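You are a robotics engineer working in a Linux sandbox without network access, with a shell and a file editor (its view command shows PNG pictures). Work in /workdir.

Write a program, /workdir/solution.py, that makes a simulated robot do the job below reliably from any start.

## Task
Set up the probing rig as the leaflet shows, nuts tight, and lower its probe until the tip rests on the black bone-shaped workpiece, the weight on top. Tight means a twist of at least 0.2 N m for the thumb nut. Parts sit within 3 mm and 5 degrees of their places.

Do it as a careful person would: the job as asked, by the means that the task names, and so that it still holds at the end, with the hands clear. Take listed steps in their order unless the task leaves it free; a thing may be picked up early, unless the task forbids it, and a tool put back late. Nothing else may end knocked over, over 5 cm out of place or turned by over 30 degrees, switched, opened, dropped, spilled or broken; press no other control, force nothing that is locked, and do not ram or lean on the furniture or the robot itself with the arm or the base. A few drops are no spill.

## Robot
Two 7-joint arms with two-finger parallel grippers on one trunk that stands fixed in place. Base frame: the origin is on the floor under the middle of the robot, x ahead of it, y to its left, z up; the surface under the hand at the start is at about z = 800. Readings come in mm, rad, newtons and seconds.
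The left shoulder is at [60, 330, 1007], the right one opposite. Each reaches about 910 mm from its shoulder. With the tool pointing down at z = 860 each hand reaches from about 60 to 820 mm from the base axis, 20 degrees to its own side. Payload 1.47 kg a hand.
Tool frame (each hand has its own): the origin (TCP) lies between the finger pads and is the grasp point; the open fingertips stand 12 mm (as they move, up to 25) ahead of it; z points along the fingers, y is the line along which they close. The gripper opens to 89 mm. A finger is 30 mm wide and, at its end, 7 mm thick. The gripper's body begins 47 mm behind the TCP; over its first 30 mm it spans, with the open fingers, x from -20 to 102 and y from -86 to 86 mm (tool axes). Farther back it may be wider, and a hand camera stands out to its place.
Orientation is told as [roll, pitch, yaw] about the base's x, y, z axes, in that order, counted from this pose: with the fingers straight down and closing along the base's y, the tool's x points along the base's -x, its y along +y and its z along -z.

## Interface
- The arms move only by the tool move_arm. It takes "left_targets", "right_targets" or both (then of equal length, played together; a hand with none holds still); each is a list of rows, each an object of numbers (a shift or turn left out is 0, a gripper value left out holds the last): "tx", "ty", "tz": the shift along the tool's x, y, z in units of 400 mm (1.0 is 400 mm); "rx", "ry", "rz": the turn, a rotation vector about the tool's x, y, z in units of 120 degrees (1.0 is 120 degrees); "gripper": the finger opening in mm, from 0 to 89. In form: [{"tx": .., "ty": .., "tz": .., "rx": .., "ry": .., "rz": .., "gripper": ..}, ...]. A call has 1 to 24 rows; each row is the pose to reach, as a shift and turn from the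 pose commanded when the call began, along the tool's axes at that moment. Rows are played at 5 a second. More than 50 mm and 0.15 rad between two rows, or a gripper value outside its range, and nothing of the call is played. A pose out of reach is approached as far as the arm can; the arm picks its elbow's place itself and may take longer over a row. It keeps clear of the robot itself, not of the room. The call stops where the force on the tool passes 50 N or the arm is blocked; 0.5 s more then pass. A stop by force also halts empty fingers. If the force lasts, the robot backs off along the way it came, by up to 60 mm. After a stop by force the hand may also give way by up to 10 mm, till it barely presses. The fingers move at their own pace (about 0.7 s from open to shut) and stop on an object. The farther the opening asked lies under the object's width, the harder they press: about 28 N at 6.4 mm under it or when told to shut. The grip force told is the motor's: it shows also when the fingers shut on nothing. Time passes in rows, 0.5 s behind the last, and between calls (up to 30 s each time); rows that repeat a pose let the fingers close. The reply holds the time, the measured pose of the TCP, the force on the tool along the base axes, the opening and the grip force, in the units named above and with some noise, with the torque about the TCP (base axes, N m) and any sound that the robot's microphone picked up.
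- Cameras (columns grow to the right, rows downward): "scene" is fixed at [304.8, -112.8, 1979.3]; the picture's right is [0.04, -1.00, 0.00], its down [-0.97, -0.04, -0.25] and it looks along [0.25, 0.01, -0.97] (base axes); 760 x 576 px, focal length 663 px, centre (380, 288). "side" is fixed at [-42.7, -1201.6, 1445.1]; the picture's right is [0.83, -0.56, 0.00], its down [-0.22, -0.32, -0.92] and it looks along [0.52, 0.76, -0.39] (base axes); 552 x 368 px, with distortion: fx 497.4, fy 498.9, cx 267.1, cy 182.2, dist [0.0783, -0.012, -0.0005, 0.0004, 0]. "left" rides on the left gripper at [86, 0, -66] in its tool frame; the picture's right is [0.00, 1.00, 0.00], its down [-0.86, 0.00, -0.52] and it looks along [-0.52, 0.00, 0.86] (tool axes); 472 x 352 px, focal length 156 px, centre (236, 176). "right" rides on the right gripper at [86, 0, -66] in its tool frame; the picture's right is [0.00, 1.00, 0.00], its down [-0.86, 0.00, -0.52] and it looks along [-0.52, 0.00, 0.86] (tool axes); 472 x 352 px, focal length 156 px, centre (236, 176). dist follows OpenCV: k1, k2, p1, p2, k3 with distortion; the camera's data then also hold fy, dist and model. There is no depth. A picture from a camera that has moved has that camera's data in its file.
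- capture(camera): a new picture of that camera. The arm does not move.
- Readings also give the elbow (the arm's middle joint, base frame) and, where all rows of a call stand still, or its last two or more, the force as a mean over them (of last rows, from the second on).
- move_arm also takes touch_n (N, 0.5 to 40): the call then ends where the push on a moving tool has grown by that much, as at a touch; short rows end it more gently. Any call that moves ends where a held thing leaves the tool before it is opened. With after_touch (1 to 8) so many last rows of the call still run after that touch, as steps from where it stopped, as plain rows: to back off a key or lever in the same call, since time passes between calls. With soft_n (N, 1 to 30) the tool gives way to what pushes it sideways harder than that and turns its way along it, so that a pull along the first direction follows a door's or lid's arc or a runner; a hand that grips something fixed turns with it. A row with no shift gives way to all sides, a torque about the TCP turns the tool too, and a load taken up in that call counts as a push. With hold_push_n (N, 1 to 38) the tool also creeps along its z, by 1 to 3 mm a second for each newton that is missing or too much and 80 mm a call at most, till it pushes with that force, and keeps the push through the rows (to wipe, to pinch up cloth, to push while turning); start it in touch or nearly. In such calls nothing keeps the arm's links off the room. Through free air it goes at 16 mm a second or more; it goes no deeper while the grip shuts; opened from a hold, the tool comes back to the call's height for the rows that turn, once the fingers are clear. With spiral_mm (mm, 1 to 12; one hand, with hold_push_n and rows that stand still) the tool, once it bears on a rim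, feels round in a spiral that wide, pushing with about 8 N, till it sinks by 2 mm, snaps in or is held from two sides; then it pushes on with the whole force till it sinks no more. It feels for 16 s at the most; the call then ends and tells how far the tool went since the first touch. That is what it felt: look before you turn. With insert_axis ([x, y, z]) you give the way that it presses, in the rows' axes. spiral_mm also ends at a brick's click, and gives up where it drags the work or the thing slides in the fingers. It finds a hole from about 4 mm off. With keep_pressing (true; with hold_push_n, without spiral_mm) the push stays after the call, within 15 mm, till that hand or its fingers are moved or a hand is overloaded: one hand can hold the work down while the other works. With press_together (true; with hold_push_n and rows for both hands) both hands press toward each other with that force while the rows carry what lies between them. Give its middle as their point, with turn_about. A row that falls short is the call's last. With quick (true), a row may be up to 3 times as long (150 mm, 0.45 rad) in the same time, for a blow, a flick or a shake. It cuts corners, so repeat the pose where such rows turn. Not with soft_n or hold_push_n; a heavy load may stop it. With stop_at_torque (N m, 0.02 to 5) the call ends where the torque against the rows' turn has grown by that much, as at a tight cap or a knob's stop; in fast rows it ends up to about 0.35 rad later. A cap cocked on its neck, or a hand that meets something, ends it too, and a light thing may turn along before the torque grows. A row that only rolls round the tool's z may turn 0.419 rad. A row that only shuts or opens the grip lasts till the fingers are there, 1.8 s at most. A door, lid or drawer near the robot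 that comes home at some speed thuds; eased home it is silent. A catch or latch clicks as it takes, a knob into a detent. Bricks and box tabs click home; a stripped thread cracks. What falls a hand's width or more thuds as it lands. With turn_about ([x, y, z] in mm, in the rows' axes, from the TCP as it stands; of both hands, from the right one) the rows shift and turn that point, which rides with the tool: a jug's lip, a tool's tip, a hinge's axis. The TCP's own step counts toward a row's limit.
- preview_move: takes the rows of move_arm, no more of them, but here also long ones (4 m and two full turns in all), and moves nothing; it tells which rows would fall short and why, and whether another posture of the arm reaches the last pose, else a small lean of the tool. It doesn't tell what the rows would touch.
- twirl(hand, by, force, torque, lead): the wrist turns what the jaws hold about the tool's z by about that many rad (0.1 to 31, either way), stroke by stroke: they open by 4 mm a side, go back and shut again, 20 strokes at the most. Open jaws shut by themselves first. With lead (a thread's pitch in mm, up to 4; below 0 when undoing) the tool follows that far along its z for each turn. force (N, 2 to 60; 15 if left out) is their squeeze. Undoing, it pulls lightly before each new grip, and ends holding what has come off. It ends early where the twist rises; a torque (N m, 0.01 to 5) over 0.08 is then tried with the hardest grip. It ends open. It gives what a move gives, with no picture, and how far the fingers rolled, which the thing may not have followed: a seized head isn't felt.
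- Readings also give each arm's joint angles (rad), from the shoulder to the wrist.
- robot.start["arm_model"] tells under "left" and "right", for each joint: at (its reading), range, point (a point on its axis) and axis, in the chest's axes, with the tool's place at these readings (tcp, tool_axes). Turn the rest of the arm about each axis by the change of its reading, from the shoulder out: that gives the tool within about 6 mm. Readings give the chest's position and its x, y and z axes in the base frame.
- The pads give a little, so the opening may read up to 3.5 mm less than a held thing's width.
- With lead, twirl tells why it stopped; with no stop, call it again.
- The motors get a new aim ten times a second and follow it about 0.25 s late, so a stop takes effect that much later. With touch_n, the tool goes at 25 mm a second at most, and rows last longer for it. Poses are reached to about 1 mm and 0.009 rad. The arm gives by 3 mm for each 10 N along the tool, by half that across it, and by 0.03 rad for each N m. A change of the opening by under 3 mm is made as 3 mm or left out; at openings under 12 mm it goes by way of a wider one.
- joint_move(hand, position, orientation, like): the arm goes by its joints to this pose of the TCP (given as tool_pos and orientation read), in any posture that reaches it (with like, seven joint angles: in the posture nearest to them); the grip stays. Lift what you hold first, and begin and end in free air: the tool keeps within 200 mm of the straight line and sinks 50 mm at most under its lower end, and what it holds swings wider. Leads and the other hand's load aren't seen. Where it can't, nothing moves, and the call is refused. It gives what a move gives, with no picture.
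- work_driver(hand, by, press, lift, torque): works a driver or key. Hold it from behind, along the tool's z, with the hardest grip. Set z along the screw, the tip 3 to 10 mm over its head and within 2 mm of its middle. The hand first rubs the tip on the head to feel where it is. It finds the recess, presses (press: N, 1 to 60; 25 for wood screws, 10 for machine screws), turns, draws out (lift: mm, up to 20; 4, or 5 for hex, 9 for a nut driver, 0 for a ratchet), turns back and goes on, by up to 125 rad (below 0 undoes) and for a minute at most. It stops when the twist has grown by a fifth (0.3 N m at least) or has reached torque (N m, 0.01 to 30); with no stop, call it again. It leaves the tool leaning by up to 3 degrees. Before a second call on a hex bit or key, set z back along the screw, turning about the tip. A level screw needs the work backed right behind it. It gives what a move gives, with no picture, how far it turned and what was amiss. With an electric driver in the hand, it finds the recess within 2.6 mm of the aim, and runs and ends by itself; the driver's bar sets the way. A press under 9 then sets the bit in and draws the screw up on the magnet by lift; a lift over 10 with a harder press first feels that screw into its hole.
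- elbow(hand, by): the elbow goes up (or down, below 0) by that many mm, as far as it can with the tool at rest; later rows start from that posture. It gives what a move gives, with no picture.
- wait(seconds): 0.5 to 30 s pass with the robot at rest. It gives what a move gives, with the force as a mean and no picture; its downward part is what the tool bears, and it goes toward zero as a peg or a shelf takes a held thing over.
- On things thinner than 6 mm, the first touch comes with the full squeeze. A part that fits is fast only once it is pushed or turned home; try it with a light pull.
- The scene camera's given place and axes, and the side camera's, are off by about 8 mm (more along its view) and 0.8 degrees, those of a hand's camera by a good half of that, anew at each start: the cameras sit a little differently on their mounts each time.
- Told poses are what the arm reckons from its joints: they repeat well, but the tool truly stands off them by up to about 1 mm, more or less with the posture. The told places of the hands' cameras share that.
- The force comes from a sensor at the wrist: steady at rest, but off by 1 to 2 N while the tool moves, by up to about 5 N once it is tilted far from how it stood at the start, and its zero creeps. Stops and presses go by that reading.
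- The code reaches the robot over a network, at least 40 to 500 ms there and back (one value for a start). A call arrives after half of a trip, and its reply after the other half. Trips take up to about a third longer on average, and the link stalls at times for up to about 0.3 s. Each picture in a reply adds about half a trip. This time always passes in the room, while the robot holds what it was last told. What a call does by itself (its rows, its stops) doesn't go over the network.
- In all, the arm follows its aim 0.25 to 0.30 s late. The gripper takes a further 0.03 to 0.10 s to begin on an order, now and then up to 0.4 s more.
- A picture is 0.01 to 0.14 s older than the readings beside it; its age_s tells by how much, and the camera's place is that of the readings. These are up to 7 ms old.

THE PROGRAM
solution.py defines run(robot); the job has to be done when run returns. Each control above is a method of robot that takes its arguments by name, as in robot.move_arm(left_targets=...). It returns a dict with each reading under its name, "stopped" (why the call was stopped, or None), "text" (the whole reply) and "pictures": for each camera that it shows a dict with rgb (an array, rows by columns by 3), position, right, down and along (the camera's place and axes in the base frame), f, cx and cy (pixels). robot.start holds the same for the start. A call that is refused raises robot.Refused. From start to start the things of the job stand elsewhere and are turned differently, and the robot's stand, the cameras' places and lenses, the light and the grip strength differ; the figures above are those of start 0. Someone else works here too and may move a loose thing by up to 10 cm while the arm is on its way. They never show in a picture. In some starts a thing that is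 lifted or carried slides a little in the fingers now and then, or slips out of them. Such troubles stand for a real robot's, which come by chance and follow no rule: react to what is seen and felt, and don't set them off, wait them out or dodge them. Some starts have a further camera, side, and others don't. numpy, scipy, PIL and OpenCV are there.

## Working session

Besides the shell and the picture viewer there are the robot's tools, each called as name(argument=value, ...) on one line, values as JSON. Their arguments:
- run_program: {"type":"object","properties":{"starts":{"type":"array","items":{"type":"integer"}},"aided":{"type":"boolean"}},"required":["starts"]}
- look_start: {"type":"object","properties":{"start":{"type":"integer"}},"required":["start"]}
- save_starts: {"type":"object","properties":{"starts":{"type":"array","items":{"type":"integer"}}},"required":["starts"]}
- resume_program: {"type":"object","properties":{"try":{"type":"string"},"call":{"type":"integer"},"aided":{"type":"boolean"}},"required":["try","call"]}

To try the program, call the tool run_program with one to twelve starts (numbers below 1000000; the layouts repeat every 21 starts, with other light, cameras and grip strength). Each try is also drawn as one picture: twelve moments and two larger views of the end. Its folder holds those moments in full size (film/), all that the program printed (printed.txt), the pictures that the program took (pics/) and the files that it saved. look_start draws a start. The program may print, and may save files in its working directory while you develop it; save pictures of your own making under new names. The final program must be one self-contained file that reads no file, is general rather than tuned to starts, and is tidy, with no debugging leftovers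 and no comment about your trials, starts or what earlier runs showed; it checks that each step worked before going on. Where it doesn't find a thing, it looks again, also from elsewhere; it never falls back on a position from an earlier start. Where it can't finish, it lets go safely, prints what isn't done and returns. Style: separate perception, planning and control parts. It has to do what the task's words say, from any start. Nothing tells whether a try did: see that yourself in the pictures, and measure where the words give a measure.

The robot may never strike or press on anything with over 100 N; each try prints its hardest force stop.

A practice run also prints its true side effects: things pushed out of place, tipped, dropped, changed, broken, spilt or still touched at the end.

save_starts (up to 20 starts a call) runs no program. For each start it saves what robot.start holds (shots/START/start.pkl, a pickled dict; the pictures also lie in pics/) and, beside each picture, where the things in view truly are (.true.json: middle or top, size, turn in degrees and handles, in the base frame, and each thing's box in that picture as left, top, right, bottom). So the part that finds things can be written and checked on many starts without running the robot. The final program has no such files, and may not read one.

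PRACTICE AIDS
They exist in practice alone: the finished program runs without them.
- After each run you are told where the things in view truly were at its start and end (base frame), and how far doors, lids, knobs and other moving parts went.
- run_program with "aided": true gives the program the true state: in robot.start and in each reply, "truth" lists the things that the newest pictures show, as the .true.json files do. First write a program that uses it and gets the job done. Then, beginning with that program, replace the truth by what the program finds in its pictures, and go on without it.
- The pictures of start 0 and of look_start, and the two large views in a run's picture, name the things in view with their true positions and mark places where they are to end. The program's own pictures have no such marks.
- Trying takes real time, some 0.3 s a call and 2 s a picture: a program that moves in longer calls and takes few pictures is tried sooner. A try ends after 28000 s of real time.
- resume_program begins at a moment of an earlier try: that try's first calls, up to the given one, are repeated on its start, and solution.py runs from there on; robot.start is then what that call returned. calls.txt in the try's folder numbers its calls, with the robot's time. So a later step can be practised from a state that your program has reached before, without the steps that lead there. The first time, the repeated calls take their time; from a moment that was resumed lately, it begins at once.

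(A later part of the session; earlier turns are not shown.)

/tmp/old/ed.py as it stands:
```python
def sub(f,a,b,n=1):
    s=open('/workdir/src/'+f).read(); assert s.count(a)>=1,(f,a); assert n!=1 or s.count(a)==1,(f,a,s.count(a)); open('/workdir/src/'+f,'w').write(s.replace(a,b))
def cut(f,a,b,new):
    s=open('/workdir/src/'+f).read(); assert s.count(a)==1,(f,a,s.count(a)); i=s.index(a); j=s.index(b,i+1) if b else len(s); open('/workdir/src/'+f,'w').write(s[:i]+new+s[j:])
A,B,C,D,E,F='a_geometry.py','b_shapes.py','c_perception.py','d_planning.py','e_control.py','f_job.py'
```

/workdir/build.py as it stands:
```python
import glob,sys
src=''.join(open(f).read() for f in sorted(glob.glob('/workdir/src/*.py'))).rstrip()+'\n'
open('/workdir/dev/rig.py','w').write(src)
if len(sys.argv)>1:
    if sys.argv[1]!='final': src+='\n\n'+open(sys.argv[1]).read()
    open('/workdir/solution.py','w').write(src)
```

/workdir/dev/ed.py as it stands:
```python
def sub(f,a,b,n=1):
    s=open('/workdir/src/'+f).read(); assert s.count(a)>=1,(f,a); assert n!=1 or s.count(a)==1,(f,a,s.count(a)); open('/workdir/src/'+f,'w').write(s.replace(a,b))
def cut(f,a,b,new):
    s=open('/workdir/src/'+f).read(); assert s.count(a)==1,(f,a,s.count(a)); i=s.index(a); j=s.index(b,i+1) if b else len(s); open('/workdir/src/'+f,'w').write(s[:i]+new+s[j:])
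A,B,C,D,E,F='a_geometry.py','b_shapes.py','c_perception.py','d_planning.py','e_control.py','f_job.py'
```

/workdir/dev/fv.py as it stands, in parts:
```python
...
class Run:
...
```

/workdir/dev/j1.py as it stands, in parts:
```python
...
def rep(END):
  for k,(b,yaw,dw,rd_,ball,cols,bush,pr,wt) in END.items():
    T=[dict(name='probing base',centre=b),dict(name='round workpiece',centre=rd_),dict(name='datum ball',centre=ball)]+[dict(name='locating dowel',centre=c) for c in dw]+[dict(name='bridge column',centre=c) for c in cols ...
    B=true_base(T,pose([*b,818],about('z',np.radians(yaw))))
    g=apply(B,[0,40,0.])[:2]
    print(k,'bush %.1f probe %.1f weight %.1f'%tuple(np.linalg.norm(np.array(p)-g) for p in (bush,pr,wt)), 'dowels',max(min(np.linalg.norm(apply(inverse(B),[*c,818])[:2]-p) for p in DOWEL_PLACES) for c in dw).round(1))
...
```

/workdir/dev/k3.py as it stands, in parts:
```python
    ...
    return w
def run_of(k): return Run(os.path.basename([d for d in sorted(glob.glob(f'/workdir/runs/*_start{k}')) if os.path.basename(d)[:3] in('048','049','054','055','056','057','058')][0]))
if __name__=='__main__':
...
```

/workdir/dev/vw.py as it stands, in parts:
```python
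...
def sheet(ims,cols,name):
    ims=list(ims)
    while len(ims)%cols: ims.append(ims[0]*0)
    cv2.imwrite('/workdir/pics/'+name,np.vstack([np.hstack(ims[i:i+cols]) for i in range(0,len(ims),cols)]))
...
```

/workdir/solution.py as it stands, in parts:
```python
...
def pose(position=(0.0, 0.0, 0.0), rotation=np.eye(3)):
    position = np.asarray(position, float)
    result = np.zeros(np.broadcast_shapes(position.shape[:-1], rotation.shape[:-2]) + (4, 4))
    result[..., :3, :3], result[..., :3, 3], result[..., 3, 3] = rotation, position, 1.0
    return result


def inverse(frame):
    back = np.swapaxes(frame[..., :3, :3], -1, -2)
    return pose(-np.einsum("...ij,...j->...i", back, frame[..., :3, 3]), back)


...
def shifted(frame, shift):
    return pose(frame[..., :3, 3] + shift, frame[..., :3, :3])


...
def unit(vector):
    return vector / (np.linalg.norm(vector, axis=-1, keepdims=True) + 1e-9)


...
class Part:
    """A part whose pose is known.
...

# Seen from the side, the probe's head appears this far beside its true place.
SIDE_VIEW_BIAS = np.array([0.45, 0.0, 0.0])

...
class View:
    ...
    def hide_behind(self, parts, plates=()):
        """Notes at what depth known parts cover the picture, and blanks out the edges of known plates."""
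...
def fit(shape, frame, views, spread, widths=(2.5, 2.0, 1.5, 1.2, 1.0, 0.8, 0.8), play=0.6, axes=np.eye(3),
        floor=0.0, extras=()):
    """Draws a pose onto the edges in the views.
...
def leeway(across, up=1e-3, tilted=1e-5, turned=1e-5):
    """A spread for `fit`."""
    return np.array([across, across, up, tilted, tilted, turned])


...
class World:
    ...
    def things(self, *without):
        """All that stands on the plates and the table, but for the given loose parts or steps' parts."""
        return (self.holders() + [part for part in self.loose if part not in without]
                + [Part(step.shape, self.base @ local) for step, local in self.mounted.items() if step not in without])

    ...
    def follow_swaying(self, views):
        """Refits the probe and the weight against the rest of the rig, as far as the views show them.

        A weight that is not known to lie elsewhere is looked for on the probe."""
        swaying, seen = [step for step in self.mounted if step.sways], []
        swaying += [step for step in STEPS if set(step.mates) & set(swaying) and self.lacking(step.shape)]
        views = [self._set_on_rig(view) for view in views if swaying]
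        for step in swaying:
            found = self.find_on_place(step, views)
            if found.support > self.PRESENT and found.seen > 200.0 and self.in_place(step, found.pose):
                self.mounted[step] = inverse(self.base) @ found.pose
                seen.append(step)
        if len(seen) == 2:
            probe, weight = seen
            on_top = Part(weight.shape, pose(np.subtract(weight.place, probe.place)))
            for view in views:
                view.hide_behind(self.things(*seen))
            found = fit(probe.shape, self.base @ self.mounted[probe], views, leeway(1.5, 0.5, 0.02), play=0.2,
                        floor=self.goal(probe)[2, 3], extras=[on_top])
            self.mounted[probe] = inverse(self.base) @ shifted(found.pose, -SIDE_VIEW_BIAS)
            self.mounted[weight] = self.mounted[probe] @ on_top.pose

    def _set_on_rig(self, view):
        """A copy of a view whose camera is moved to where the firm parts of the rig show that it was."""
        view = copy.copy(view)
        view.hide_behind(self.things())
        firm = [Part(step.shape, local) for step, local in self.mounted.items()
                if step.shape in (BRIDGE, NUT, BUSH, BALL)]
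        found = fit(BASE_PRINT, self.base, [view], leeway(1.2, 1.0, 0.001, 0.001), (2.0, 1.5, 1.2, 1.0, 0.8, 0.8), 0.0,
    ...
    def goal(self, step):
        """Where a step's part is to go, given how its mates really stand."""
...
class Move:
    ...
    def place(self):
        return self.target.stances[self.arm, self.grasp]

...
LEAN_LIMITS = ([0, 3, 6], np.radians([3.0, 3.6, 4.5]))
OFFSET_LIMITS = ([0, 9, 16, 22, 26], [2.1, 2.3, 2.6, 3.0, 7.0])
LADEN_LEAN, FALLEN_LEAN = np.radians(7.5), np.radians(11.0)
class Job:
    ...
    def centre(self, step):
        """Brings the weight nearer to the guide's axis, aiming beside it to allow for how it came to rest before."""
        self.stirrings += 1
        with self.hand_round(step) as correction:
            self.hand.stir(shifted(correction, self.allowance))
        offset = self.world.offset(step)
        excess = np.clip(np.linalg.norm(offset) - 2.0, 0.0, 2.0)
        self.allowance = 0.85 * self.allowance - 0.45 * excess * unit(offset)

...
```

```bash
cd /workdir && PYTHONPATH=dev python3 - <<'X'
from ed import *
sub(C,'''# Seen from the side, the probe's head appears this far beside its true place.
SIDE_VIEW_BIAS = np.array([0.45, 0.0, 0.0])''','''# Seen from the side, the probe's head appears this far beside its true place.
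SIDE_VIEW_BIAS = np.array([0.3, -0.15, 0.0])''')
sub(C,'''        if len(seen) == 2:
            probe, weight = seen
            on_top = Part(weight.shape, pose(np.subtract(weight.place, probe.place)))
            for view in views:
                view.hide_behind(self.things(*seen))
            found = fit(probe.shape, self.base @ self.mounted[probe], views, leeway(1.5, 0.5, 0.02), play=0.2,
                        floor=self.goal(probe)[2, 3], extras=[on_top])
            self.mounted[probe] = inverse(self.base) @ shifted(found.pose, -SIDE_VIEW_BIAS)
            self.mounted[weight] = self.mounted[probe] @ on_top.pose
''','''        if len(seen) == 2:
            self._follow_stack(*seen, views)

    def _follow_stack(self, probe, weight, views):
        """Fits the probe and the weight as one, and then the weight within its play on the probe's pin."""
        on_top = Part(weight.shape, pose(np.subtract(weight.place, probe.place)))
        for view in views:
            view.hide_behind(self.things(probe, weight))
        stack = fit(probe.shape, self.base @ self.mounted[probe], views, leeway(1.5, 0.5, 0.02), play=0.2,
                    floor=self.goal(probe)[2, 3], extras=[on_top])
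        self.mounted[probe] = inverse(self.base) @ shifted(stack.pose, -SIDE_VIEW_BIAS)
        for view in views:
            view.hide_behind(self.things(weight))
        top = fit(weight.shape, stack.pose @ on_top.pose, views, leeway(0.15, 0.1, 0.002), play=0.2)
        self.mounted[weight] = inverse(self.base) @ shifted(top.pose, -SIDE_VIEW_BIAS)
''')
sub(F,"OFFSET_LIMITS = ([0, 9, 16, 22, 26], [2.1, 2.3, 2.6, 3.0, 7.0])","OFFSET_LIMITS = ([0, 10, 18, 24, 28], [2.0, 2.2, 2.5, 2.9, 7.0])")
sub(F,'''        excess = np.clip(np.linalg.norm(offset) - 2.0, 0.0, 2.0)
        self.allowance = 0.85 * self.allowance - 0.45 * excess * unit(offset)''','''        excess = np.clip(np.linalg.norm(offset) - 2.0, 0.0, 1.0)
        self.allowance = 0.85 * self.allowance - 0.3 * excess * unit(offset)''')
X
python3 build.py final && awk 'length>120' solution.py | wc -l && diff -r src_old_13 src | grep -c '^[<>]'; cd dev; (timeout 300 python3 k3.py 234 241 > o1.txt 2>&1 & timeout 300 python3 k3.py 237 236 > o2.txt 2>&1; wait); cat o1.txt o2.txt; cd ..; rm -rf src_old_14; cp -r src src_old_14; cp solution.py dev/solution_057.py; echo '{}' > cfg.json
```

```text
0
30
234 truth bush [ 0.9 -0.5] probe [ 0.9 -0.5] weight [ 2.9 -1.5] stirs 9
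    882 3 lll [-2.5  1. ] 2.7 tilt 1.1
    915 3 lll [ 2.2 -0.2] 2.2 tilt 1.6
    948 3 lll [-2.9  1. ] 3.1 tilt 1.4
    981 3 lll [ 0.4 -2.2] 2.2 tilt 1.1
    1014 3 lll [ 2.6 -1.2] 2.8 tilt 2.0
    1046 3 lll [-2.9  0.7] 3.0 tilt 1.2
    1079 3 lll [-1.9 -1.2] 2.2 tilt 0.9
    1112 3 lll [ 1.6 -1.8] 2.4 tilt 1.3
    1144 11 lllllllrrrr [ 2.2 -1. ] 2.4 tilt 1.3
241 truth bush [-0.   0.1] probe [-0.   0.1] weight [-0.   0.1] stirs 2
    928 11 rrrrrrrllll [-1.3 -1.6] 2.0 tilt 1.6
    1006 11 rrrrrrrllll [0.2 1.1] 1.1 tilt 0.3
237 truth bush [ 0.1 -0.8] probe [ 0.1 -0.8] weight [ 1.1 -2.8] stirs 5
    1052 3 rrr [ 1.4 -2.6] 2.9 tilt 1.9
    1088 3 rrr [3.9 0.3] 3.9 tilt 2.1
    1123 3 rrr [ 1.7 -1.7] 2.4 tilt 1.4
    1159 11 rrrrrrrllll [-1.5 -1.4] 2.1 tilt 1.5
    1235 11 rrrrrrrllll [ 1.  -2.2] 2.4 tilt 1.3
236 truth bush [-0.3  0.2] probe [-1.3  1.2] weight [-1.3  1.2] stirs 4
    1031 3 lll [-6.4 -7.7] 10.0 tilt 6.4
    1185 3 lll [-1.5 -2.6] 3.0 tilt 2.0
    1222 3 lll [2.7 0.7] 2.8 tilt 1.9
    1259 11 lllllllrrrr [-1.2  1.2] 1.7 tilt 0.6
```

run_program(starts=[242,243,244,245,246,247,248,249,250,252,293])

```text
start 242: the program ran to its end; ended at 1826 s after 901 calls; force stops 0; side effects: none; picture: runs/057_start242/film.png
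truly, at the start (base frame, mm): probing base middle [459.0, 12.0, 858.0], turned -21.0 degrees; locating dowel middle [459.0, 465.0, 821.0], turned 67.0 degrees; locating dowel middle [540.0, 382.0, 827.0], turned 20.0 degrees; locating dowel middle [444.0, 214.0, 821.0], turned 156.0 degrees; locating dowel middle [463.0, 334.0, 827.0], turned -56.0 degrees; locating dowel middle [663.0, 187.0, 827.0], turned 138.0 degrees; bone-shaped workpiece middle [606.0, 378.0, 819.0], turned 86.0 degrees; bowed workpiece middle [587.0, 197.0, 819.0], turned -172.0 degrees; round workpiece middle [569.0, 275.0, 819.0], turned 176.0 degrees; datum ball middle [637.0, 280.0, 834.0], turned -65.0 degrees; bridge column middle [586.0, -254.0, 842.0], turned -84.0 degrees; bridge column middle [654.0, -437.0, 836.0], turned 94.0 degrees; probe bridge middle [641.0, -270.0, 822.0], turned -88.0 degrees; guide bush middle [524.0, -318.0, 818.0], turned 104.0 degrees; plunger probe middle [419.0, -299.0, 821.0], turned 12.0 degrees; probe weight middle [477.0, -215.0, 813.0], turned -148.0 degrees
truly, at the end (base frame, mm): probing base middle [459.0, 12.0, 858.0], turned -21.0 degrees; locating dowel middle [511.0, 35.0, 827.0], turned -113.0 degrees; locating dowel middle [410.0, -25.0, 827.0], turned -25.0 degrees; locating dowel middle [436.0, 63.0, 827.0], turned 142.0 degrees; locating dowel middle [355.0, -4.0, 827.0], turned -101.0 degrees; locating dowel middle [473.0, -42.0, 827.0], turned 154.0 degrees; bone-shaped workpiece middle [470.0, 50.0, 831.0], turned -21.0 degrees; bowed workpiece middle [385.0, -8.0, 831.0], turned -20.0 degrees; round workpiece middle [473.0, -42.0, 831.0], turned 133.0 degrees; datum ball middle [534.0, -65.0, 835.0], turned -123.0 degrees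; bridge column middle [567.0, 13.0, 854.0], turned -67.0 degrees; bridge column middle [379.0, 85.0, 854.0], turned -176.0 degrees; probe bridge middle [473.0, 49.0, 896.0], turned 159.0 degrees; guide bush middle [473.0, 50.0, 903.0], turned 101.0 degrees; plunger probe middle [473.0, 50.0, 917.0], turned 144.0 degrees; probe weight middle [473.0, 50.0, 981.0], turned -117.0 degrees
The rig is set up.

start 243: the program ran to its end; ended at 1694 s after 919 calls; force stops 0; side effects: none; picture: runs/057_start243/film.png
truly, at the start (base frame, mm): probing base middle [501.0, 10.0, 858.0], turned -169.0 degrees; locating dowel middle [566.0, 310.0, 827.0], turned 43.0 degrees; locating dowel middle [571.0, 401.0, 827.0], turned -156.0 degrees; locating dowel middle [560.0, 203.0, 827.0], turned 92.0 degrees; locating dowel middle [507.0, 361.0, 827.0], turned -17.0 degrees; locating dowel middle [481.0, 337.0, 827.0], turned -91.0 degrees; bone-shaped workpiece middle [643.0, 426.0, 819.0], turned -59.0 degrees; bowed workpiece middle [628.0, 235.0, 819.0], turned -90.0 degrees; round workpiece middle [442.0, 201.0, 817.0], turned -177.0 degrees; datum ball middle [512.0, 425.0, 834.0], turned -64.0 degrees; bridge column middle [535.0, -191.0, 842.0], turned 176.0 degrees; bridge column middle [580.0, -170.0, 842.0], turned -94.0 degrees; probe bridge middle [634.0, -285.0, 822.0], turned -87.0 degrees; guide bush middle [490.0, -309.0, 818.0], turned -87.0 degrees; plunger probe middle [588.0, -553.0, 821.0], turned -80.0 degrees; probe weight middle [518.0, -367.0, 813.0], turned -132.0 degrees
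truly, at the end (base frame, mm): probing base middle [501.0, 10.0, 858.0], turned -169.0 degrees; locating dowel middle [581.0, 79.0, 827.0], turned 13.0 degrees; locating dowel middle [469.0, -37.0, 827.0], turned 175.0 degrees; locating dowel middle [548.0, -21.0, 827.0], turned -29.0 degrees; locating dowel middle [461.0, 48.0, 827.0], turned -46.0 degrees; locating dowel middle [522.0, 68.0, 827.0], turned -120.0 degrees; bone-shaped workpiece middle [512.0, -28.0, 831.0], turned -168.0 degrees; bowed workpiece middle [553.0, 66.0, 831.0], turned -168.0 degrees; round workpiece middle [461.0, 47.0, 831.0], turned 142.0 degrees; datum ball middle [395.0, 35.0, 835.0], turned -123.0 degrees; bridge column middle [411.0, -48.0, 854.0], turned -154.0 degrees; bridge column middle [606.0, -9.0, 854.0], turned -79.0 degrees; probe bridge middle [509.0, -28.0, 896.0], turned -169.0 degrees; guide bush middle [509.0, -29.0, 904.0], turned -127.0 degrees; plunger probe middle [508.0, -29.0, 917.0], turned 3.0 degrees; probe weight middle [508.0, -30.0, 981.0], turned -103.0 degrees
The rig is set up.

start 244: the program ran to its end; ended at 1779 s after 1044 calls; force stops 0; side effects: none; picture: runs/057_start244/film.png
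truly, at the start (base frame, mm): probing base middle [577.0, 23.0, 858.0], turned 2.0 degrees; locating dowel middle [542.0, 321.0, 821.0], turned 10.0 degrees; locating dowel middle [585.0, 232.0, 827.0], turned -105.0 degrees; locating dowel middle [542.0, 167.0, 821.0], turned 97.0 degrees; locating dowel middle [618.0, 252.0, 827.0], turned 44.0 degrees; locating dowel middle [776.0, 364.0, 821.0], turned -89.0 degrees; bone-shaped workpiece middle [730.0, 379.0, 819.0], turned -90.0 degrees; bowed workpiece middle [728.0, 235.0, 819.0], turned -90.0 degrees; round workpiece middle [660.0, 417.0, 819.0], turned -128.0 degrees; datum ball middle [659.0, 308.0, 834.0], turned 98.0 degrees; bridge column middle [634.0, -165.0, 842.0], turned 105.0 degrees; bridge column middle [687.0, -267.0, 842.0], turned -21.0 degrees; probe bridge middle [735.0, -285.0, 822.0], turned -90.0 degrees; guide bush middle [619.0, -335.0, 818.0], turned 149.0 degrees; plunger probe middle [659.0, -216.0, 879.0], turned -90.0 degrees; probe weight middle [548.0, -367.0, 812.0], turned -162.0 degrees
truly, at the end (base frame, mm): probing base middle [577.0, 23.0, 858.0], turned 2.0 degrees; locating dowel middle [616.0, 64.0, 827.0], turned -136.0 degrees; locating dowel middle [547.0, -31.0, 827.0], turned -134.0 degrees; locating dowel middle [536.0, 61.0, 827.0], turned 81.0 degrees; locating dowel middle [611.0, -21.0, 827.0], turned 32.0 degrees; locating dowel middle [488.0, -32.0, 827.0], turned -134.0 degrees; bone-shaped workpiece middle [572.0, 62.0, 831.0], turned 2.0 degrees; bowed workpiece middle [518.0, -24.0, 831.0], turned 1.0 degrees; round workpiece middle [612.0, -22.0, 831.0], turned -171.0 degrees; datum ball middle [677.0, -19.0, 835.0], turned 55.0 degrees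; bridge column middle [676.0, 67.0, 854.0], turned 107.0 degrees; bridge column middle [476.0, 59.0, 854.0], turned 74.0 degrees; probe bridge middle [575.0, 63.0, 896.0], turned -178.0 degrees; guide bush middle [576.0, 63.0, 904.0], turned -15.0 degrees; plunger probe middle [577.0, 63.0, 917.0], turned -116.0 degrees; probe weight middle [578.0, 62.0, 981.0], turned -132.0 degrees
The rig is set up.

start 245: the program ran to its end; ended at 2278 s after 1143 calls; force stops 0; side effects: none; picture: runs/057_start245/film.png
truly, at the start (base frame, mm): probing base middle [660.0, 65.0, 858.0], turned -90.0 degrees; locating dowel middle [596.0, 396.0, 827.0], turned 93.0 degrees; locating dowel middle [664.0, 512.0, 821.0], turned -95.0 degrees; locating dowel middle [721.0, 515.0, 821.0], turned 118.0 degrees; locating dowel middle [670.0, 206.0, 815.0], turned -174.0 degrees; locating dowel middle [562.0, 511.0, 821.0], turned 158.0 degrees; bone-shaped workpiece middle [730.0, 429.0, 819.0], turned -90.0 degrees; bowed workpiece middle [728.0, 285.0, 819.0], turned -90.0 degrees; round workpiece middle [642.0, 463.0, 819.0], turned -142.0 degrees; datum ball middle [581.0, 197.0, 819.0], turned 82.0 degrees; bridge column middle [675.0, -96.0, 842.0], turned -23.0 degrees; bridge column middle [511.0, -141.0, 811.0], turned 91.0 degrees; probe bridge middle [735.0, -235.0, 822.0], turned -90.0 degrees; guide bush middle [556.0, -275.0, 818.0], turned 164.0 degrees; plunger probe middle [665.0, -276.0, 827.0], turned 40.0 degrees; probe weight middle [655.0, -363.0, 813.0], turned -108.0 degrees
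truly, at the end (base frame, mm): probing base middle [646.0, 57.0, 858.0], turned -97.0 degrees; locating dowel middle [681.0, 12.0, 827.0], turned -149.0 degrees; locating dowel middle [599.0, 95.0, 827.0], turned -160.0 degrees; locating dowel middle [607.0, 155.0, 827.0], turned 5.0 degrees; locating dowel middle [598.0, 31.0, 827.0], turned -39.0 degrees; locating dowel middle [691.0, 91.0, 827.0], turned 78.0 degrees; bone-shaped workpiece middle [686.0, 55.0, 831.0], turned -97.0 degrees; bowed workpiece middle [611.0, 124.0, 831.0], turned -97.0 degrees; round workpiece middle [598.0, 31.0, 831.0], turned -179.0 degrees; datum ball middle [589.0, -34.0, 835.0], turned 28.0 degrees; bridge column middle [699.0, 151.0, 854.0], turned -52.0 degrees; bridge column middle [673.0, -47.0, 854.0], turned -66.0 degrees; probe bridge middle [686.0, 52.0, 896.0], turned -98.0 degrees; guide bush middle [686.0, 52.0, 904.0], turned 69.0 degrees; plunger probe middle [686.0, 51.0, 917.0], turned 83.0 degrees; probe weight middle [686.0, 50.0, 981.0], turned -173.0 degrees
The rig is set up.

start 246: the program ran to its end; ended at 1829 s after 1135 calls; force stops 0; side effects: none; picture: runs/057_start246/film.png
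truly, at the start (base frame, mm): probing base middle [570.0, 17.0, 858.0], turned -169.0 degrees; locating dowel middle [590.0, 393.0, 827.0], turned -118.0 degrees; locating dowel middle [594.0, 342.0, 827.0], turned 52.0 degrees; locating dowel middle [669.0, 180.0, 827.0], turned 4.0 degrees; locating dowel middle [575.0, 432.0, 827.0], turned 144.0 degrees; locating dowel middle [636.0, 333.0, 827.0], turned 116.0 degrees; bone-shaped workpiece middle [759.0, 441.0, 819.0], turned -28.0 degrees; bowed workpiece middle [728.0, 235.0, 819.0], turned -90.0 degrees; round workpiece middle [642.0, 270.0, 819.0], turned -97.0 degrees; datum ball middle [642.0, 383.0, 834.0], turned 54.0 degrees; bridge column middle [634.0, -265.0, 842.0], turned -129.0 degrees; bridge column middle [689.0, -260.0, 842.0], turned -93.0 degrees; probe bridge middle [735.0, -285.0, 822.0], turned -90.0 degrees; guide bush middle [533.0, -322.0, 813.0], turned -92.0 degrees; plunger probe middle [654.0, -199.0, 827.0], turned 138.0 degrees; probe weight middle [558.0, -230.0, 813.0], turned 161.0 degrees
truly, at the end (base frame, mm): probing base middle [560.0, 5.0, 858.0], turned -175.0 degrees; locating dowel middle [525.0, 47.0, 827.0], turned -155.0 degrees; locating dowel middle [603.0, -32.0, 827.0], turned -93.0 degrees; locating dowel middle [648.0, 64.0, 827.0], turned -17.0 degrees; locating dowel middle [588.0, 59.0, 827.0], turned 108.0 degrees; locating dowel middle [523.0, -38.0, 827.0], turned 94.0 degrees; bone-shaped workpiece middle [567.0, -35.0, 831.0], turned -175.0 degrees; bowed workpiece middle [619.0, 54.0, 831.0], turned -175.0 degrees; round workpiece middle [525.0, 47.0, 831.0], turned -133.0 degrees; datum ball middle [459.0, 42.0, 835.0], turned 18.0 degrees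; bridge column middle [464.0, -42.0, 854.0], turned -99.0 degrees; bridge column middle [663.0, -28.0, 854.0], turned -63.0 degrees; probe bridge middle [563.0, -34.0, 896.0], turned -175.0 degrees; guide bush middle [563.0, -34.0, 903.0], turned 63.0 degrees; plunger probe middle [563.0, -34.0, 917.0], turned -43.0 degrees; probe weight middle [562.0, -34.0, 981.0], turned 175.0 degrees
The rig is set up.

start 247: the program ran to its end; ended at 1746 s after 1015 calls; force stops 0; side effects: none; picture: runs/057_start247/film.png
truly, at the start (base frame, mm): probing base middle [660.0, -35.0, 858.0], turned -90.0 degrees; locating dowel middle [661.0, 387.0, 827.0], turned -77.0 degrees; locating dowel middle [559.0, 244.0, 827.0], turned -136.0 degrees; locating dowel middle [760.0, 119.0, 821.0], turned -37.0 degrees; locating dowel middle [616.0, 387.0, 827.0], turned -125.0 degrees; locating dowel middle [644.0, 340.0, 827.0], turned 33.0 degrees; bone-shaped workpiece middle [756.0, 382.0, 819.0], turned -106.0 degrees; bowed workpiece middle [728.0, 185.0, 819.0], turned -90.0 degrees; round workpiece middle [641.0, 248.0, 819.0], turned 126.0 degrees; datum ball middle [570.0, 415.0, 828.0], turned 176.0 degrees; bridge column middle [541.0, -299.0, 836.0], turned -8.0 degrees; bridge column middle [557.0, -228.0, 842.0], turned 45.0 degrees; probe bridge middle [735.0, -335.0, 822.0], turned -90.0 degrees; guide bush middle [524.0, -380.0, 814.0], turned 90.0 degrees; plunger probe middle [667.0, -332.0, 827.0], turned 143.0 degrees; probe weight middle [590.0, -435.0, 813.0], turned -90.0 degrees
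truly, at the end (base frame, mm): probing base middle [652.0, -30.0, 858.0], turned -86.0 degrees; locating dowel middle [598.0, -2.0, 827.0], turned -103.0 degrees; locating dowel middle [689.0, 13.0, 827.0], turned -131.0 degrees; locating dowel middle [594.0, 57.0, 827.0], turned -2.0 degrees; locating dowel middle [610.0, -66.0, 827.0], turned -137.0 degrees; locating dowel middle [695.0, -67.0, 827.0], turned -7.0 degrees; bone-shaped workpiece middle [692.0, -23.0, 831.0], turned -86.0 degrees; bowed workpiece middle [603.0, 28.0, 831.0], turned -86.0 degrees; round workpiece middle [610.0, -66.0, 831.0], turned 86.0 degrees; datum ball middle [615.0, -131.0, 835.0], turned 122.0 degrees; bridge column middle [700.0, -127.0, 854.0], turned 8.0 degrees; bridge column middle [684.0, 73.0, 854.0], turned 61.0 degrees; probe bridge middle [692.0, -27.0, 896.0], turned -86.0 degrees; guide bush middle [692.0, -27.0, 904.0], turned 124.0 degrees; plunger probe middle [692.0, -28.0, 917.0], turned 56.0 degrees; probe weight middle [692.0, -29.0, 981.0], turned -46.0 degrees
Trying again: the dowel is not seen in its place
The rig is set up.

start 248: the program ran to its end; ended at 2012 s after 1194 calls; force stops 0; side effects: none; picture: runs/057_start248/film.png
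truly, at the start (base frame, mm): probing base middle [571.0, 6.0, 858.0], turned -83.0 degrees; locating dowel middle [726.0, 303.0, 821.0], turned -91.0 degrees; locating dowel middle [564.0, 166.0, 821.0], turned 93.0 degrees; locating dowel middle [596.0, 304.0, 827.0], turned 99.0 degrees; locating dowel middle [665.0, 330.0, 827.0], turned 160.0 degrees; locating dowel middle [506.0, 200.0, 827.0], turned -35.0 degrees; bone-shaped workpiece middle [645.0, 465.0, 818.0], turned 24.0 degrees; bowed workpiece middle [668.0, 236.0, 819.0], turned -92.0 degrees; round workpiece middle [489.0, 278.0, 818.0], turned 58.0 degrees; datum ball middle [529.0, 460.0, 834.0], turned 99.0 degrees; bridge column middle [604.0, -359.0, 842.0], turned -18.0 degrees; bridge column middle [580.0, -160.0, 842.0], turned -167.0 degrees; probe bridge middle [685.0, -285.0, 822.0], turned -90.0 degrees; guide bush middle [494.0, -383.0, 813.0], turned 163.0 degrees; plunger probe middle [608.0, -297.0, 827.0], turned -35.0 degrees; probe weight middle [604.0, -435.0, 811.0], turned -118.0 degrees
truly, at the end (base frame, mm): probing base middle [571.0, 6.0, 858.0], turned -83.0 degrees; locating dowel middle [606.0, 50.0, 827.0], turned -150.0 degrees; locating dowel middle [531.0, -31.0, 827.0], turned 48.0 degrees; locating dowel middle [616.0, -29.0, 827.0], turned 174.0 degrees; locating dowel middle [509.0, 91.0, 827.0], turned 100.0 degrees; locating dowel middle [516.0, 31.0, 827.0], turned -50.0 degrees; bone-shaped workpiece middle [611.0, 14.0, 831.0], turned -83.0 degrees; bowed workpiece middle [520.0, 62.0, 831.0], turned -84.0 degrees; round workpiece middle [531.0, -32.0, 831.0], turned 1.0 degrees; datum ball middle [538.0, -96.0, 835.0], turned 53.0 degrees;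 bridge column middle [599.0, 110.0, 854.0], turned 27.0 degrees; bridge column middle [624.0, -88.0, 854.0], turned -152.0 degrees; probe bridge middle [611.0, 11.0, 896.0], turned -83.0 degrees; guide bush middle [611.0, 11.0, 904.0], turned -50.0 degrees; plunger probe middle [610.0, 11.0, 917.0], turned -70.0 degrees; probe weight middle [609.0, 11.0, 981.0], turned -27.0 degrees
Trying again: the bowed workpiece is not where it was
The rig is set up.

start 249: the program ran to its end; ended at 2532 s after 1580 calls; force stops 0; side effects: none; picture: runs/057_start249/film.png
truly, at the start (base frame, mm): probing base middle [535.0, -26.0, 858.0], turned -92.0 degrees; locating dowel middle [604.0, 419.0, 821.0], turned 164.0 degrees; locating dowel middle [470.0, 240.0, 827.0], turned 129.0 degrees; locating dowel middle [464.0, 364.0, 827.0], turned 104.0 degrees; locating dowel middle [493.0, 346.0, 827.0], turned 176.0 degrees; locating dowel middle [553.0, 253.0, 827.0], turned 27.0 degrees; bone-shaped workpiece middle [630.0, 329.0, 819.0], turned -90.0 degrees; bowed workpiece middle [628.0, 185.0, 819.0], turned -90.0 degrees; round workpiece middle [541.0, 325.0, 819.0], turned 25.0 degrees; datum ball middle [547.0, 390.0, 834.0], turned 61.0 degrees; bridge column middle [586.0, -379.0, 842.0], turned -106.0 degrees; bridge column middle [498.0, -295.0, 842.0], turned 145.0 degrees; probe bridge middle [631.0, -333.0, 822.0], turned -92.0 degrees; guide bush middle [623.0, -165.0, 814.0], turned -174.0 degrees; plunger probe middle [491.0, -222.0, 827.0], turned -146.0 degrees; probe weight middle [525.0, -477.0, 812.0], turned 132.0 degrees
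truly, at the end (base frame, mm): probing base middle [535.0, -26.0, 858.0], turned -92.0 degrees; locating dowel middle [489.0, -56.0, 827.0], turned 149.0 degrees; locating dowel middle [573.0, -67.0, 827.0], turned -157.0 degrees; locating dowel middle [576.0, 13.0, 827.0], turned 44.0 degrees; locating dowel middle [486.0, 68.0, 827.0], turned 147.0 degrees; locating dowel middle [484.0, 8.0, 827.0], turned 1.0 degrees; bone-shaped workpiece middle [575.0, -24.0, 831.0], turned -92.0 degrees; bowed workpiece middle [493.0, 37.0, 831.0], turned -94.0 degrees; round workpiece middle [489.0, -56.0, 831.0], turned 55.0 degrees; datum ball middle [486.0, -122.0, 835.0], turned 17.0 degrees; bridge column middle [571.0, -127.0, 854.0], turned -90.0 degrees; bridge column middle [579.0, 73.0, 854.0], turned 176.0 degrees; probe bridge middle [574.0, -26.0, 896.0], turned -92.0 degrees; guide bush middle [574.0, -27.0, 904.0], turned -90.0 degrees; plunger probe middle [574.0, -28.0, 917.0], turned -30.0 degrees; probe weight middle [574.0, -29.0, 981.0], turned -155.0 degrees
The rig is set up.

start 250: the program ran to its end; ended at 2013 s after 1092 calls; force stops 0; side effects: none; picture: runs/057_start250/film.png
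truly, at the start (base frame, mm): probing base middle [512.0, 68.0, 858.0], turned 100.0 degrees; locating dowel middle [641.0, 406.0, 827.0], turned -173.0 degrees; locating dowel middle [540.0, 384.0, 827.0], turned 47.0 degrees; locating dowel middle [512.0, 393.0, 827.0], turned -19.0 degrees; locating dowel middle [634.0, 378.0, 827.0], turned 95.0 degrees; locating dowel middle [697.0, 413.0, 827.0], turned -149.0 degrees; bone-shaped workpiece middle [655.0, 511.0, 818.0], turned 153.0 degrees; bowed workpiece middle [696.0, 305.0, 819.0], turned 109.0 degrees; round workpiece middle [599.0, 307.0, 819.0], turned 95.0 degrees; datum ball middle [526.0, 517.0, 828.0], turned -59.0 degrees; bridge column middle [656.0, -248.0, 842.0], turned -178.0 degrees; bridge column middle [603.0, -178.0, 842.0], turned 101.0 degrees; probe bridge middle [699.0, -258.0, 822.0], turned -89.0 degrees; guide bush middle [527.0, -196.0, 818.0], turned -6.0 degrees; plunger probe middle [584.0, -295.0, 827.0], turned -174.0 degrees; probe weight middle [580.0, -368.0, 813.0], turned 118.0 degrees
truly, at the end (base frame, mm): probing base middle [512.0, 68.0, 858.0], turned 100.0 degrees; locating dowel middle [569.0, 45.0, 827.0], turned 158.0 degrees; locating dowel middle [551.0, 107.0, 827.0], turned 17.0 degrees; locating dowel middle [479.0, 22.0, 827.0], turned 56.0 degrees; locating dowel middle [578.0, -14.0, 827.0], turned 5.0 degrees; locating dowel middle [466.0, 101.0, 827.0], turned 167.0 degrees; bone-shaped workpiece middle [474.0, 57.0, 831.0], turned 100.0 degrees; bowed workpiece middle [566.0, 14.0, 831.0], turned 98.0 degrees; round workpiece middle [552.0, 106.0, 831.0], turned 66.0 degrees; datum ball middle [540.0, 172.0, 835.0], turned -104.0 degrees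; bridge column middle [490.0, -37.0, 854.0], turned -162.0 degrees; bridge column middle [456.0, 160.0, 854.0], turned 131.0 degrees; probe bridge middle [473.0, 61.0, 896.0], turned -80.0 degrees; guide bush middle [473.0, 61.0, 904.0], turned 163.0 degrees; plunger probe middle [474.0, 62.0, 917.0], turned 147.0 degrees; probe weight middle [475.0, 62.0, 981.0], turned 161.0 degrees
Trying again: the probe is not where it was
The rig is set up.

start 252: the program ran to its end; ended at 1590 s after 960 calls; force stops 0; side effects: none; picture: runs/057_start252/film.png
truly, at the start (base frame, mm): probing base middle [553.0, -60.0, 858.0], turned 178.0 degrees; locating dowel middle [633.0, 290.0, 827.0], turned 109.0 degrees; locating dowel middle [568.0, 432.0, 821.0], turned 144.0 degrees; locating dowel middle [640.0, 416.0, 821.0], turned 18.0 degrees; locating dowel middle [740.0, 285.0, 827.0], turned 156.0 degrees; locating dowel middle [646.0, 145.0, 827.0], turned 92.0 degrees; bone-shaped workpiece middle [770.0, 358.0, 819.0], turned -160.0 degrees; bowed workpiece middle [728.0, 185.0, 819.0], turned -90.0 degrees; round workpiece middle [658.0, 191.0, 819.0], turned 75.0 degrees; datum ball middle [587.0, 118.0, 828.0], turned 52.0 degrees; bridge column middle [677.0, -310.0, 842.0], turned -73.0 degrees; bridge column middle [691.0, -393.0, 842.0], turned -2.0 degrees; probe bridge middle [739.0, -326.0, 822.0], turned -88.0 degrees; guide bush middle [571.0, -255.0, 819.0], turned 51.0 degrees; plunger probe middle [670.0, -510.0, 821.0], turned -10.0 degrees; probe weight middle [545.0, -487.0, 807.0], turned 52.0 degrees
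truly, at the end (base frame, mm): probing base middle [553.0, -60.0, 858.0], turned 178.0 degrees; locating dowel middle [587.0, -9.0, 827.0], turned 79.0 degrees; locating dowel middle [592.0, -102.0, 827.0], turned -36.0 degrees; locating dowel middle [647.0, -11.0, 827.0], turned -17.0 degrees; locating dowel middle [512.0, -99.0, 827.0], turned 127.0 degrees; locating dowel middle [523.0, -14.0, 827.0], turned 152.0 degrees; bone-shaped workpiece middle [556.0, -101.0, 831.0], turned 178.0 degrees; bowed workpiece middle [617.0, -18.0, 831.0], turned 179.0 degrees; round workpiece middle [523.0, -14.0, 831.0], turned 60.0 degrees; datum ball middle [457.0, -12.0, 835.0], turned 67.0 degrees; bridge column middle [652.0, -104.0, 854.0], turned -30.0 degrees; bridge column middle [452.0, -97.0, 854.0], turned 28.0 degrees; probe bridge middle [552.0, -100.0, 896.0], turned -2.0 degrees; guide bush middle [553.0, -100.0, 903.0], turned -7.0 degrees; plunger probe middle [553.0, -100.0, 917.0], turned 1.0 degrees; probe weight middle [554.0, -100.0, 981.0], turned 67.0 degrees
Trying again: the bowed workpiece is not where it was
Trying again: the column slipped
The rig is set up.

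start 293: the program ran to its end; ended at 2363 s after 1461 calls; force stops 0; side effects: none; picture: runs/057_start293/film.png
truly, at the start (base frame, mm): probing base middle [670.0, 26.0, 858.0], turned -87.0 degrees; locating dowel middle [541.0, 187.0, 821.0], turned 77.0 degrees; locating dowel middle [564.0, 325.0, 827.0], turned 156.0 degrees; locating dowel middle [632.0, 189.0, 827.0], turned -174.0 degrees; locating dowel middle [681.0, 308.0, 827.0], turned -156.0 degrees; locating dowel middle [617.0, 477.0, 806.0], turned -1.0 degrees; bone-shaped workpiece middle [730.0, 379.0, 819.0], turned -90.0 degrees; bowed workpiece middle [738.0, 224.0, 819.0], turned 103.0 degrees; round workpiece middle [657.0, 401.0, 819.0], turned 157.0 degrees; datum ball middle [549.0, 281.0, 828.0], turned -65.0 degrees; bridge column middle [698.0, -308.0, 842.0], turned 142.0 degrees; bridge column middle [611.0, -414.0, 842.0], turned 127.0 degrees; probe bridge middle [769.0, -373.0, 815.0], turned 88.0 degrees; guide bush middle [647.0, -277.0, 818.0], turned -69.0 degrees; plunger probe middle [659.0, -216.0, 879.0], turned -90.0 degrees; probe weight middle [545.0, -379.0, 811.0], turned -180.0 degrees
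truly, at the end (base frame, mm): probing base middle [657.0, 18.0, 858.0], turned -95.0 degrees; locating dowel middle [700.0, 54.0, 827.0], turned -49.0 degrees; locating dowel middle [613.0, 113.0, 827.0], turned 119.0 degrees; locating dowel middle [608.0, 54.0, 827.0], turned 149.0 degrees; locating dowel middle [694.0, -25.0, 827.0], turned 152.0 degrees; locating dowel middle [610.0, -10.0, 827.0], turned -174.0 degrees; bone-shaped workpiece middle [698.0, 18.0, 831.0], turned -95.0 degrees; bowed workpiece middle [618.0, 83.0, 831.0], turned -95.0 degrees; round workpiece middle [611.0, -10.0, 831.0], turned 91.0 degrees; datum ball middle [605.0, -76.0, 835.0], turned -101.0 degrees; bridge column middle [706.0, 115.0, 854.0], turned 97.0 degrees; bridge column middle [690.0, -85.0, 854.0], turned 157.0 degrees; probe bridge middle [697.0, 15.0, 896.0], turned 85.0 degrees; guide bush middle [697.0, 15.0, 904.0], turned -131.0 degrees; plunger probe middle [697.0, 14.0, 917.0], turned -90.0 degrees; probe weight middle [696.0, 14.0, 981.0], turned -146.0 degrees
Trying again: the fingers did not meet the bridge
The rig is set up.
```

```bash
cd /workdir/dev && cat > k4.py <<'X'
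from j1 import rep
END={
242:((459,12),-21,[(511,35),(410,-25),(436,63),(355,-4),(473,-42)],(473,-42),(534,-65),[(567,13),(379,85)],(473,50),(473,50),(473,50)),
243:((501,10),-169,[(581,79),(469,-37),(548,-21),(461,48),(522,68)],(461,47),(395,35),[(411,-48),(606,-9)],(509,-29),(508,-29),(508,-30)),
244:((577,23),2,[(616,64),(547,-31),(536,61),(611,-21),(488,-32)],(612,-22),(677,-19),[(676,67),(476,59)],(576,63),(577,63),(578,62)),
245:((646,57),-97,[(681,12),(599,95),(607,155),(598,31),(691,91)],(598,31),(589,-34),[(699,151),(673,-47)],(686,52),(686,51),(686,50)),
246:((560,5),-175,[(525,47),(603,-32),(648,64),(588,59),(523,-38)],(525,47),(459,42),[(464,-42),(663,-28)],(563,-34),(563,-34),(562,-34)),
247:((652,-30),-86,[(598,-2),(689,13),(594,57),(610,-66),(695,-67)],(610,-66),(615,-131),[(700,-127),(684,73)],(692,-27),(692,-28),(692,-29)),
248:((571,6),-83,[(606,50),(531,-31),(616,-29),(509,91),(516,31)],(531,-32),(538,-96),[(599,110),(624,-88)],(611,11),(610,11),(609,11)),
249:((535,-26),-92,[(489,-56),(573,-67),(576,13),(486,68),(484,8)],(489,-56),(486,-122),[(571,-127),(579,73)],(574,-27),(574,-28),(574,-29)),
250:((512,68),100,[(569,45),(551,107),(479,22),(578,-14),(466,101)],(552,106),(540,172),[(490,-37),(456,160)],(473,61),(474,62),(475,62)),
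252:((553,-60),178,[(587,-9),(592,-102),(647,-11),(512,-99),(523,-14)],(523,-14),(457,-12),[(652,-104),(452,-97)],(553,-100),(553,-100),(554,-100)),
293:((657,18),-95,[(700,54),(613,113),(608,54),(694,-25),(610,-10)],(611,-10),(605,-76),[(706,115),(690,-85)],(697,15),(697,14),(696,14)),
}
rep(END)
X
python3 k4.py; cat > k7.py <<'X'
from fv import *
ims=[];ends=[]
for d in sorted(glob.glob('/workdir/runs/'+sys.argv[1]+'*')):
    R=Run(os.path.basename(d)); n,c=R.P[-2]
    im=cv2.imread(f'{d}/pics/{n:03d}_{c}.png')[20:260,86:386]; im=cv2.resize(im,(420,336),interpolation=cv2.INTER_CUBIC); cv2.putText(im,d[-3:],(5,20),0,.7,(0,255,0),2); ims.append(im)
    im=cv2.resize(cv2.imread(sorted(glob.glob(d+'/film/*.png'))[-1]),(420,318)); cv2.putText(im,d[-3:],(5,20),0,.7,(0,255,0),2); ends.append(im)
sheet(ims,4,'a.png'); sheet(ends,4,'b.png')
X
python3 k7.py 057
```

```text
242 bush 0.9 probe 0.9 weight 0.9 dowels 0.6
243 bush 0.4 probe 0.6 weight 1.1 dowels 0.6
244 bush 0.3 probe 1.1 weight 2.2 dowels 0.9
245 bush 0.3 probe 0.7 weight 1.7 dowels 0.4
246 bush 1.1 probe 1.1 weight 1.6 dowels 0.4
247 bush 0.2 probe 0.9 weight 1.9 dowels 0.9
248 bush 0.3 probe 1.1 weight 2.1 dowels 0.5
249 bush 0.8 probe 1.1 weight 2.0 dowels 0.4
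250 bush 0.6 probe 1.6 weight 2.5 dowels 0.5
252 bush 1.1 probe 1.1 weight 2.1 dowels 0.5
293 bush 0.3 probe 0.8 weight 1.5 dowels 0.8
```

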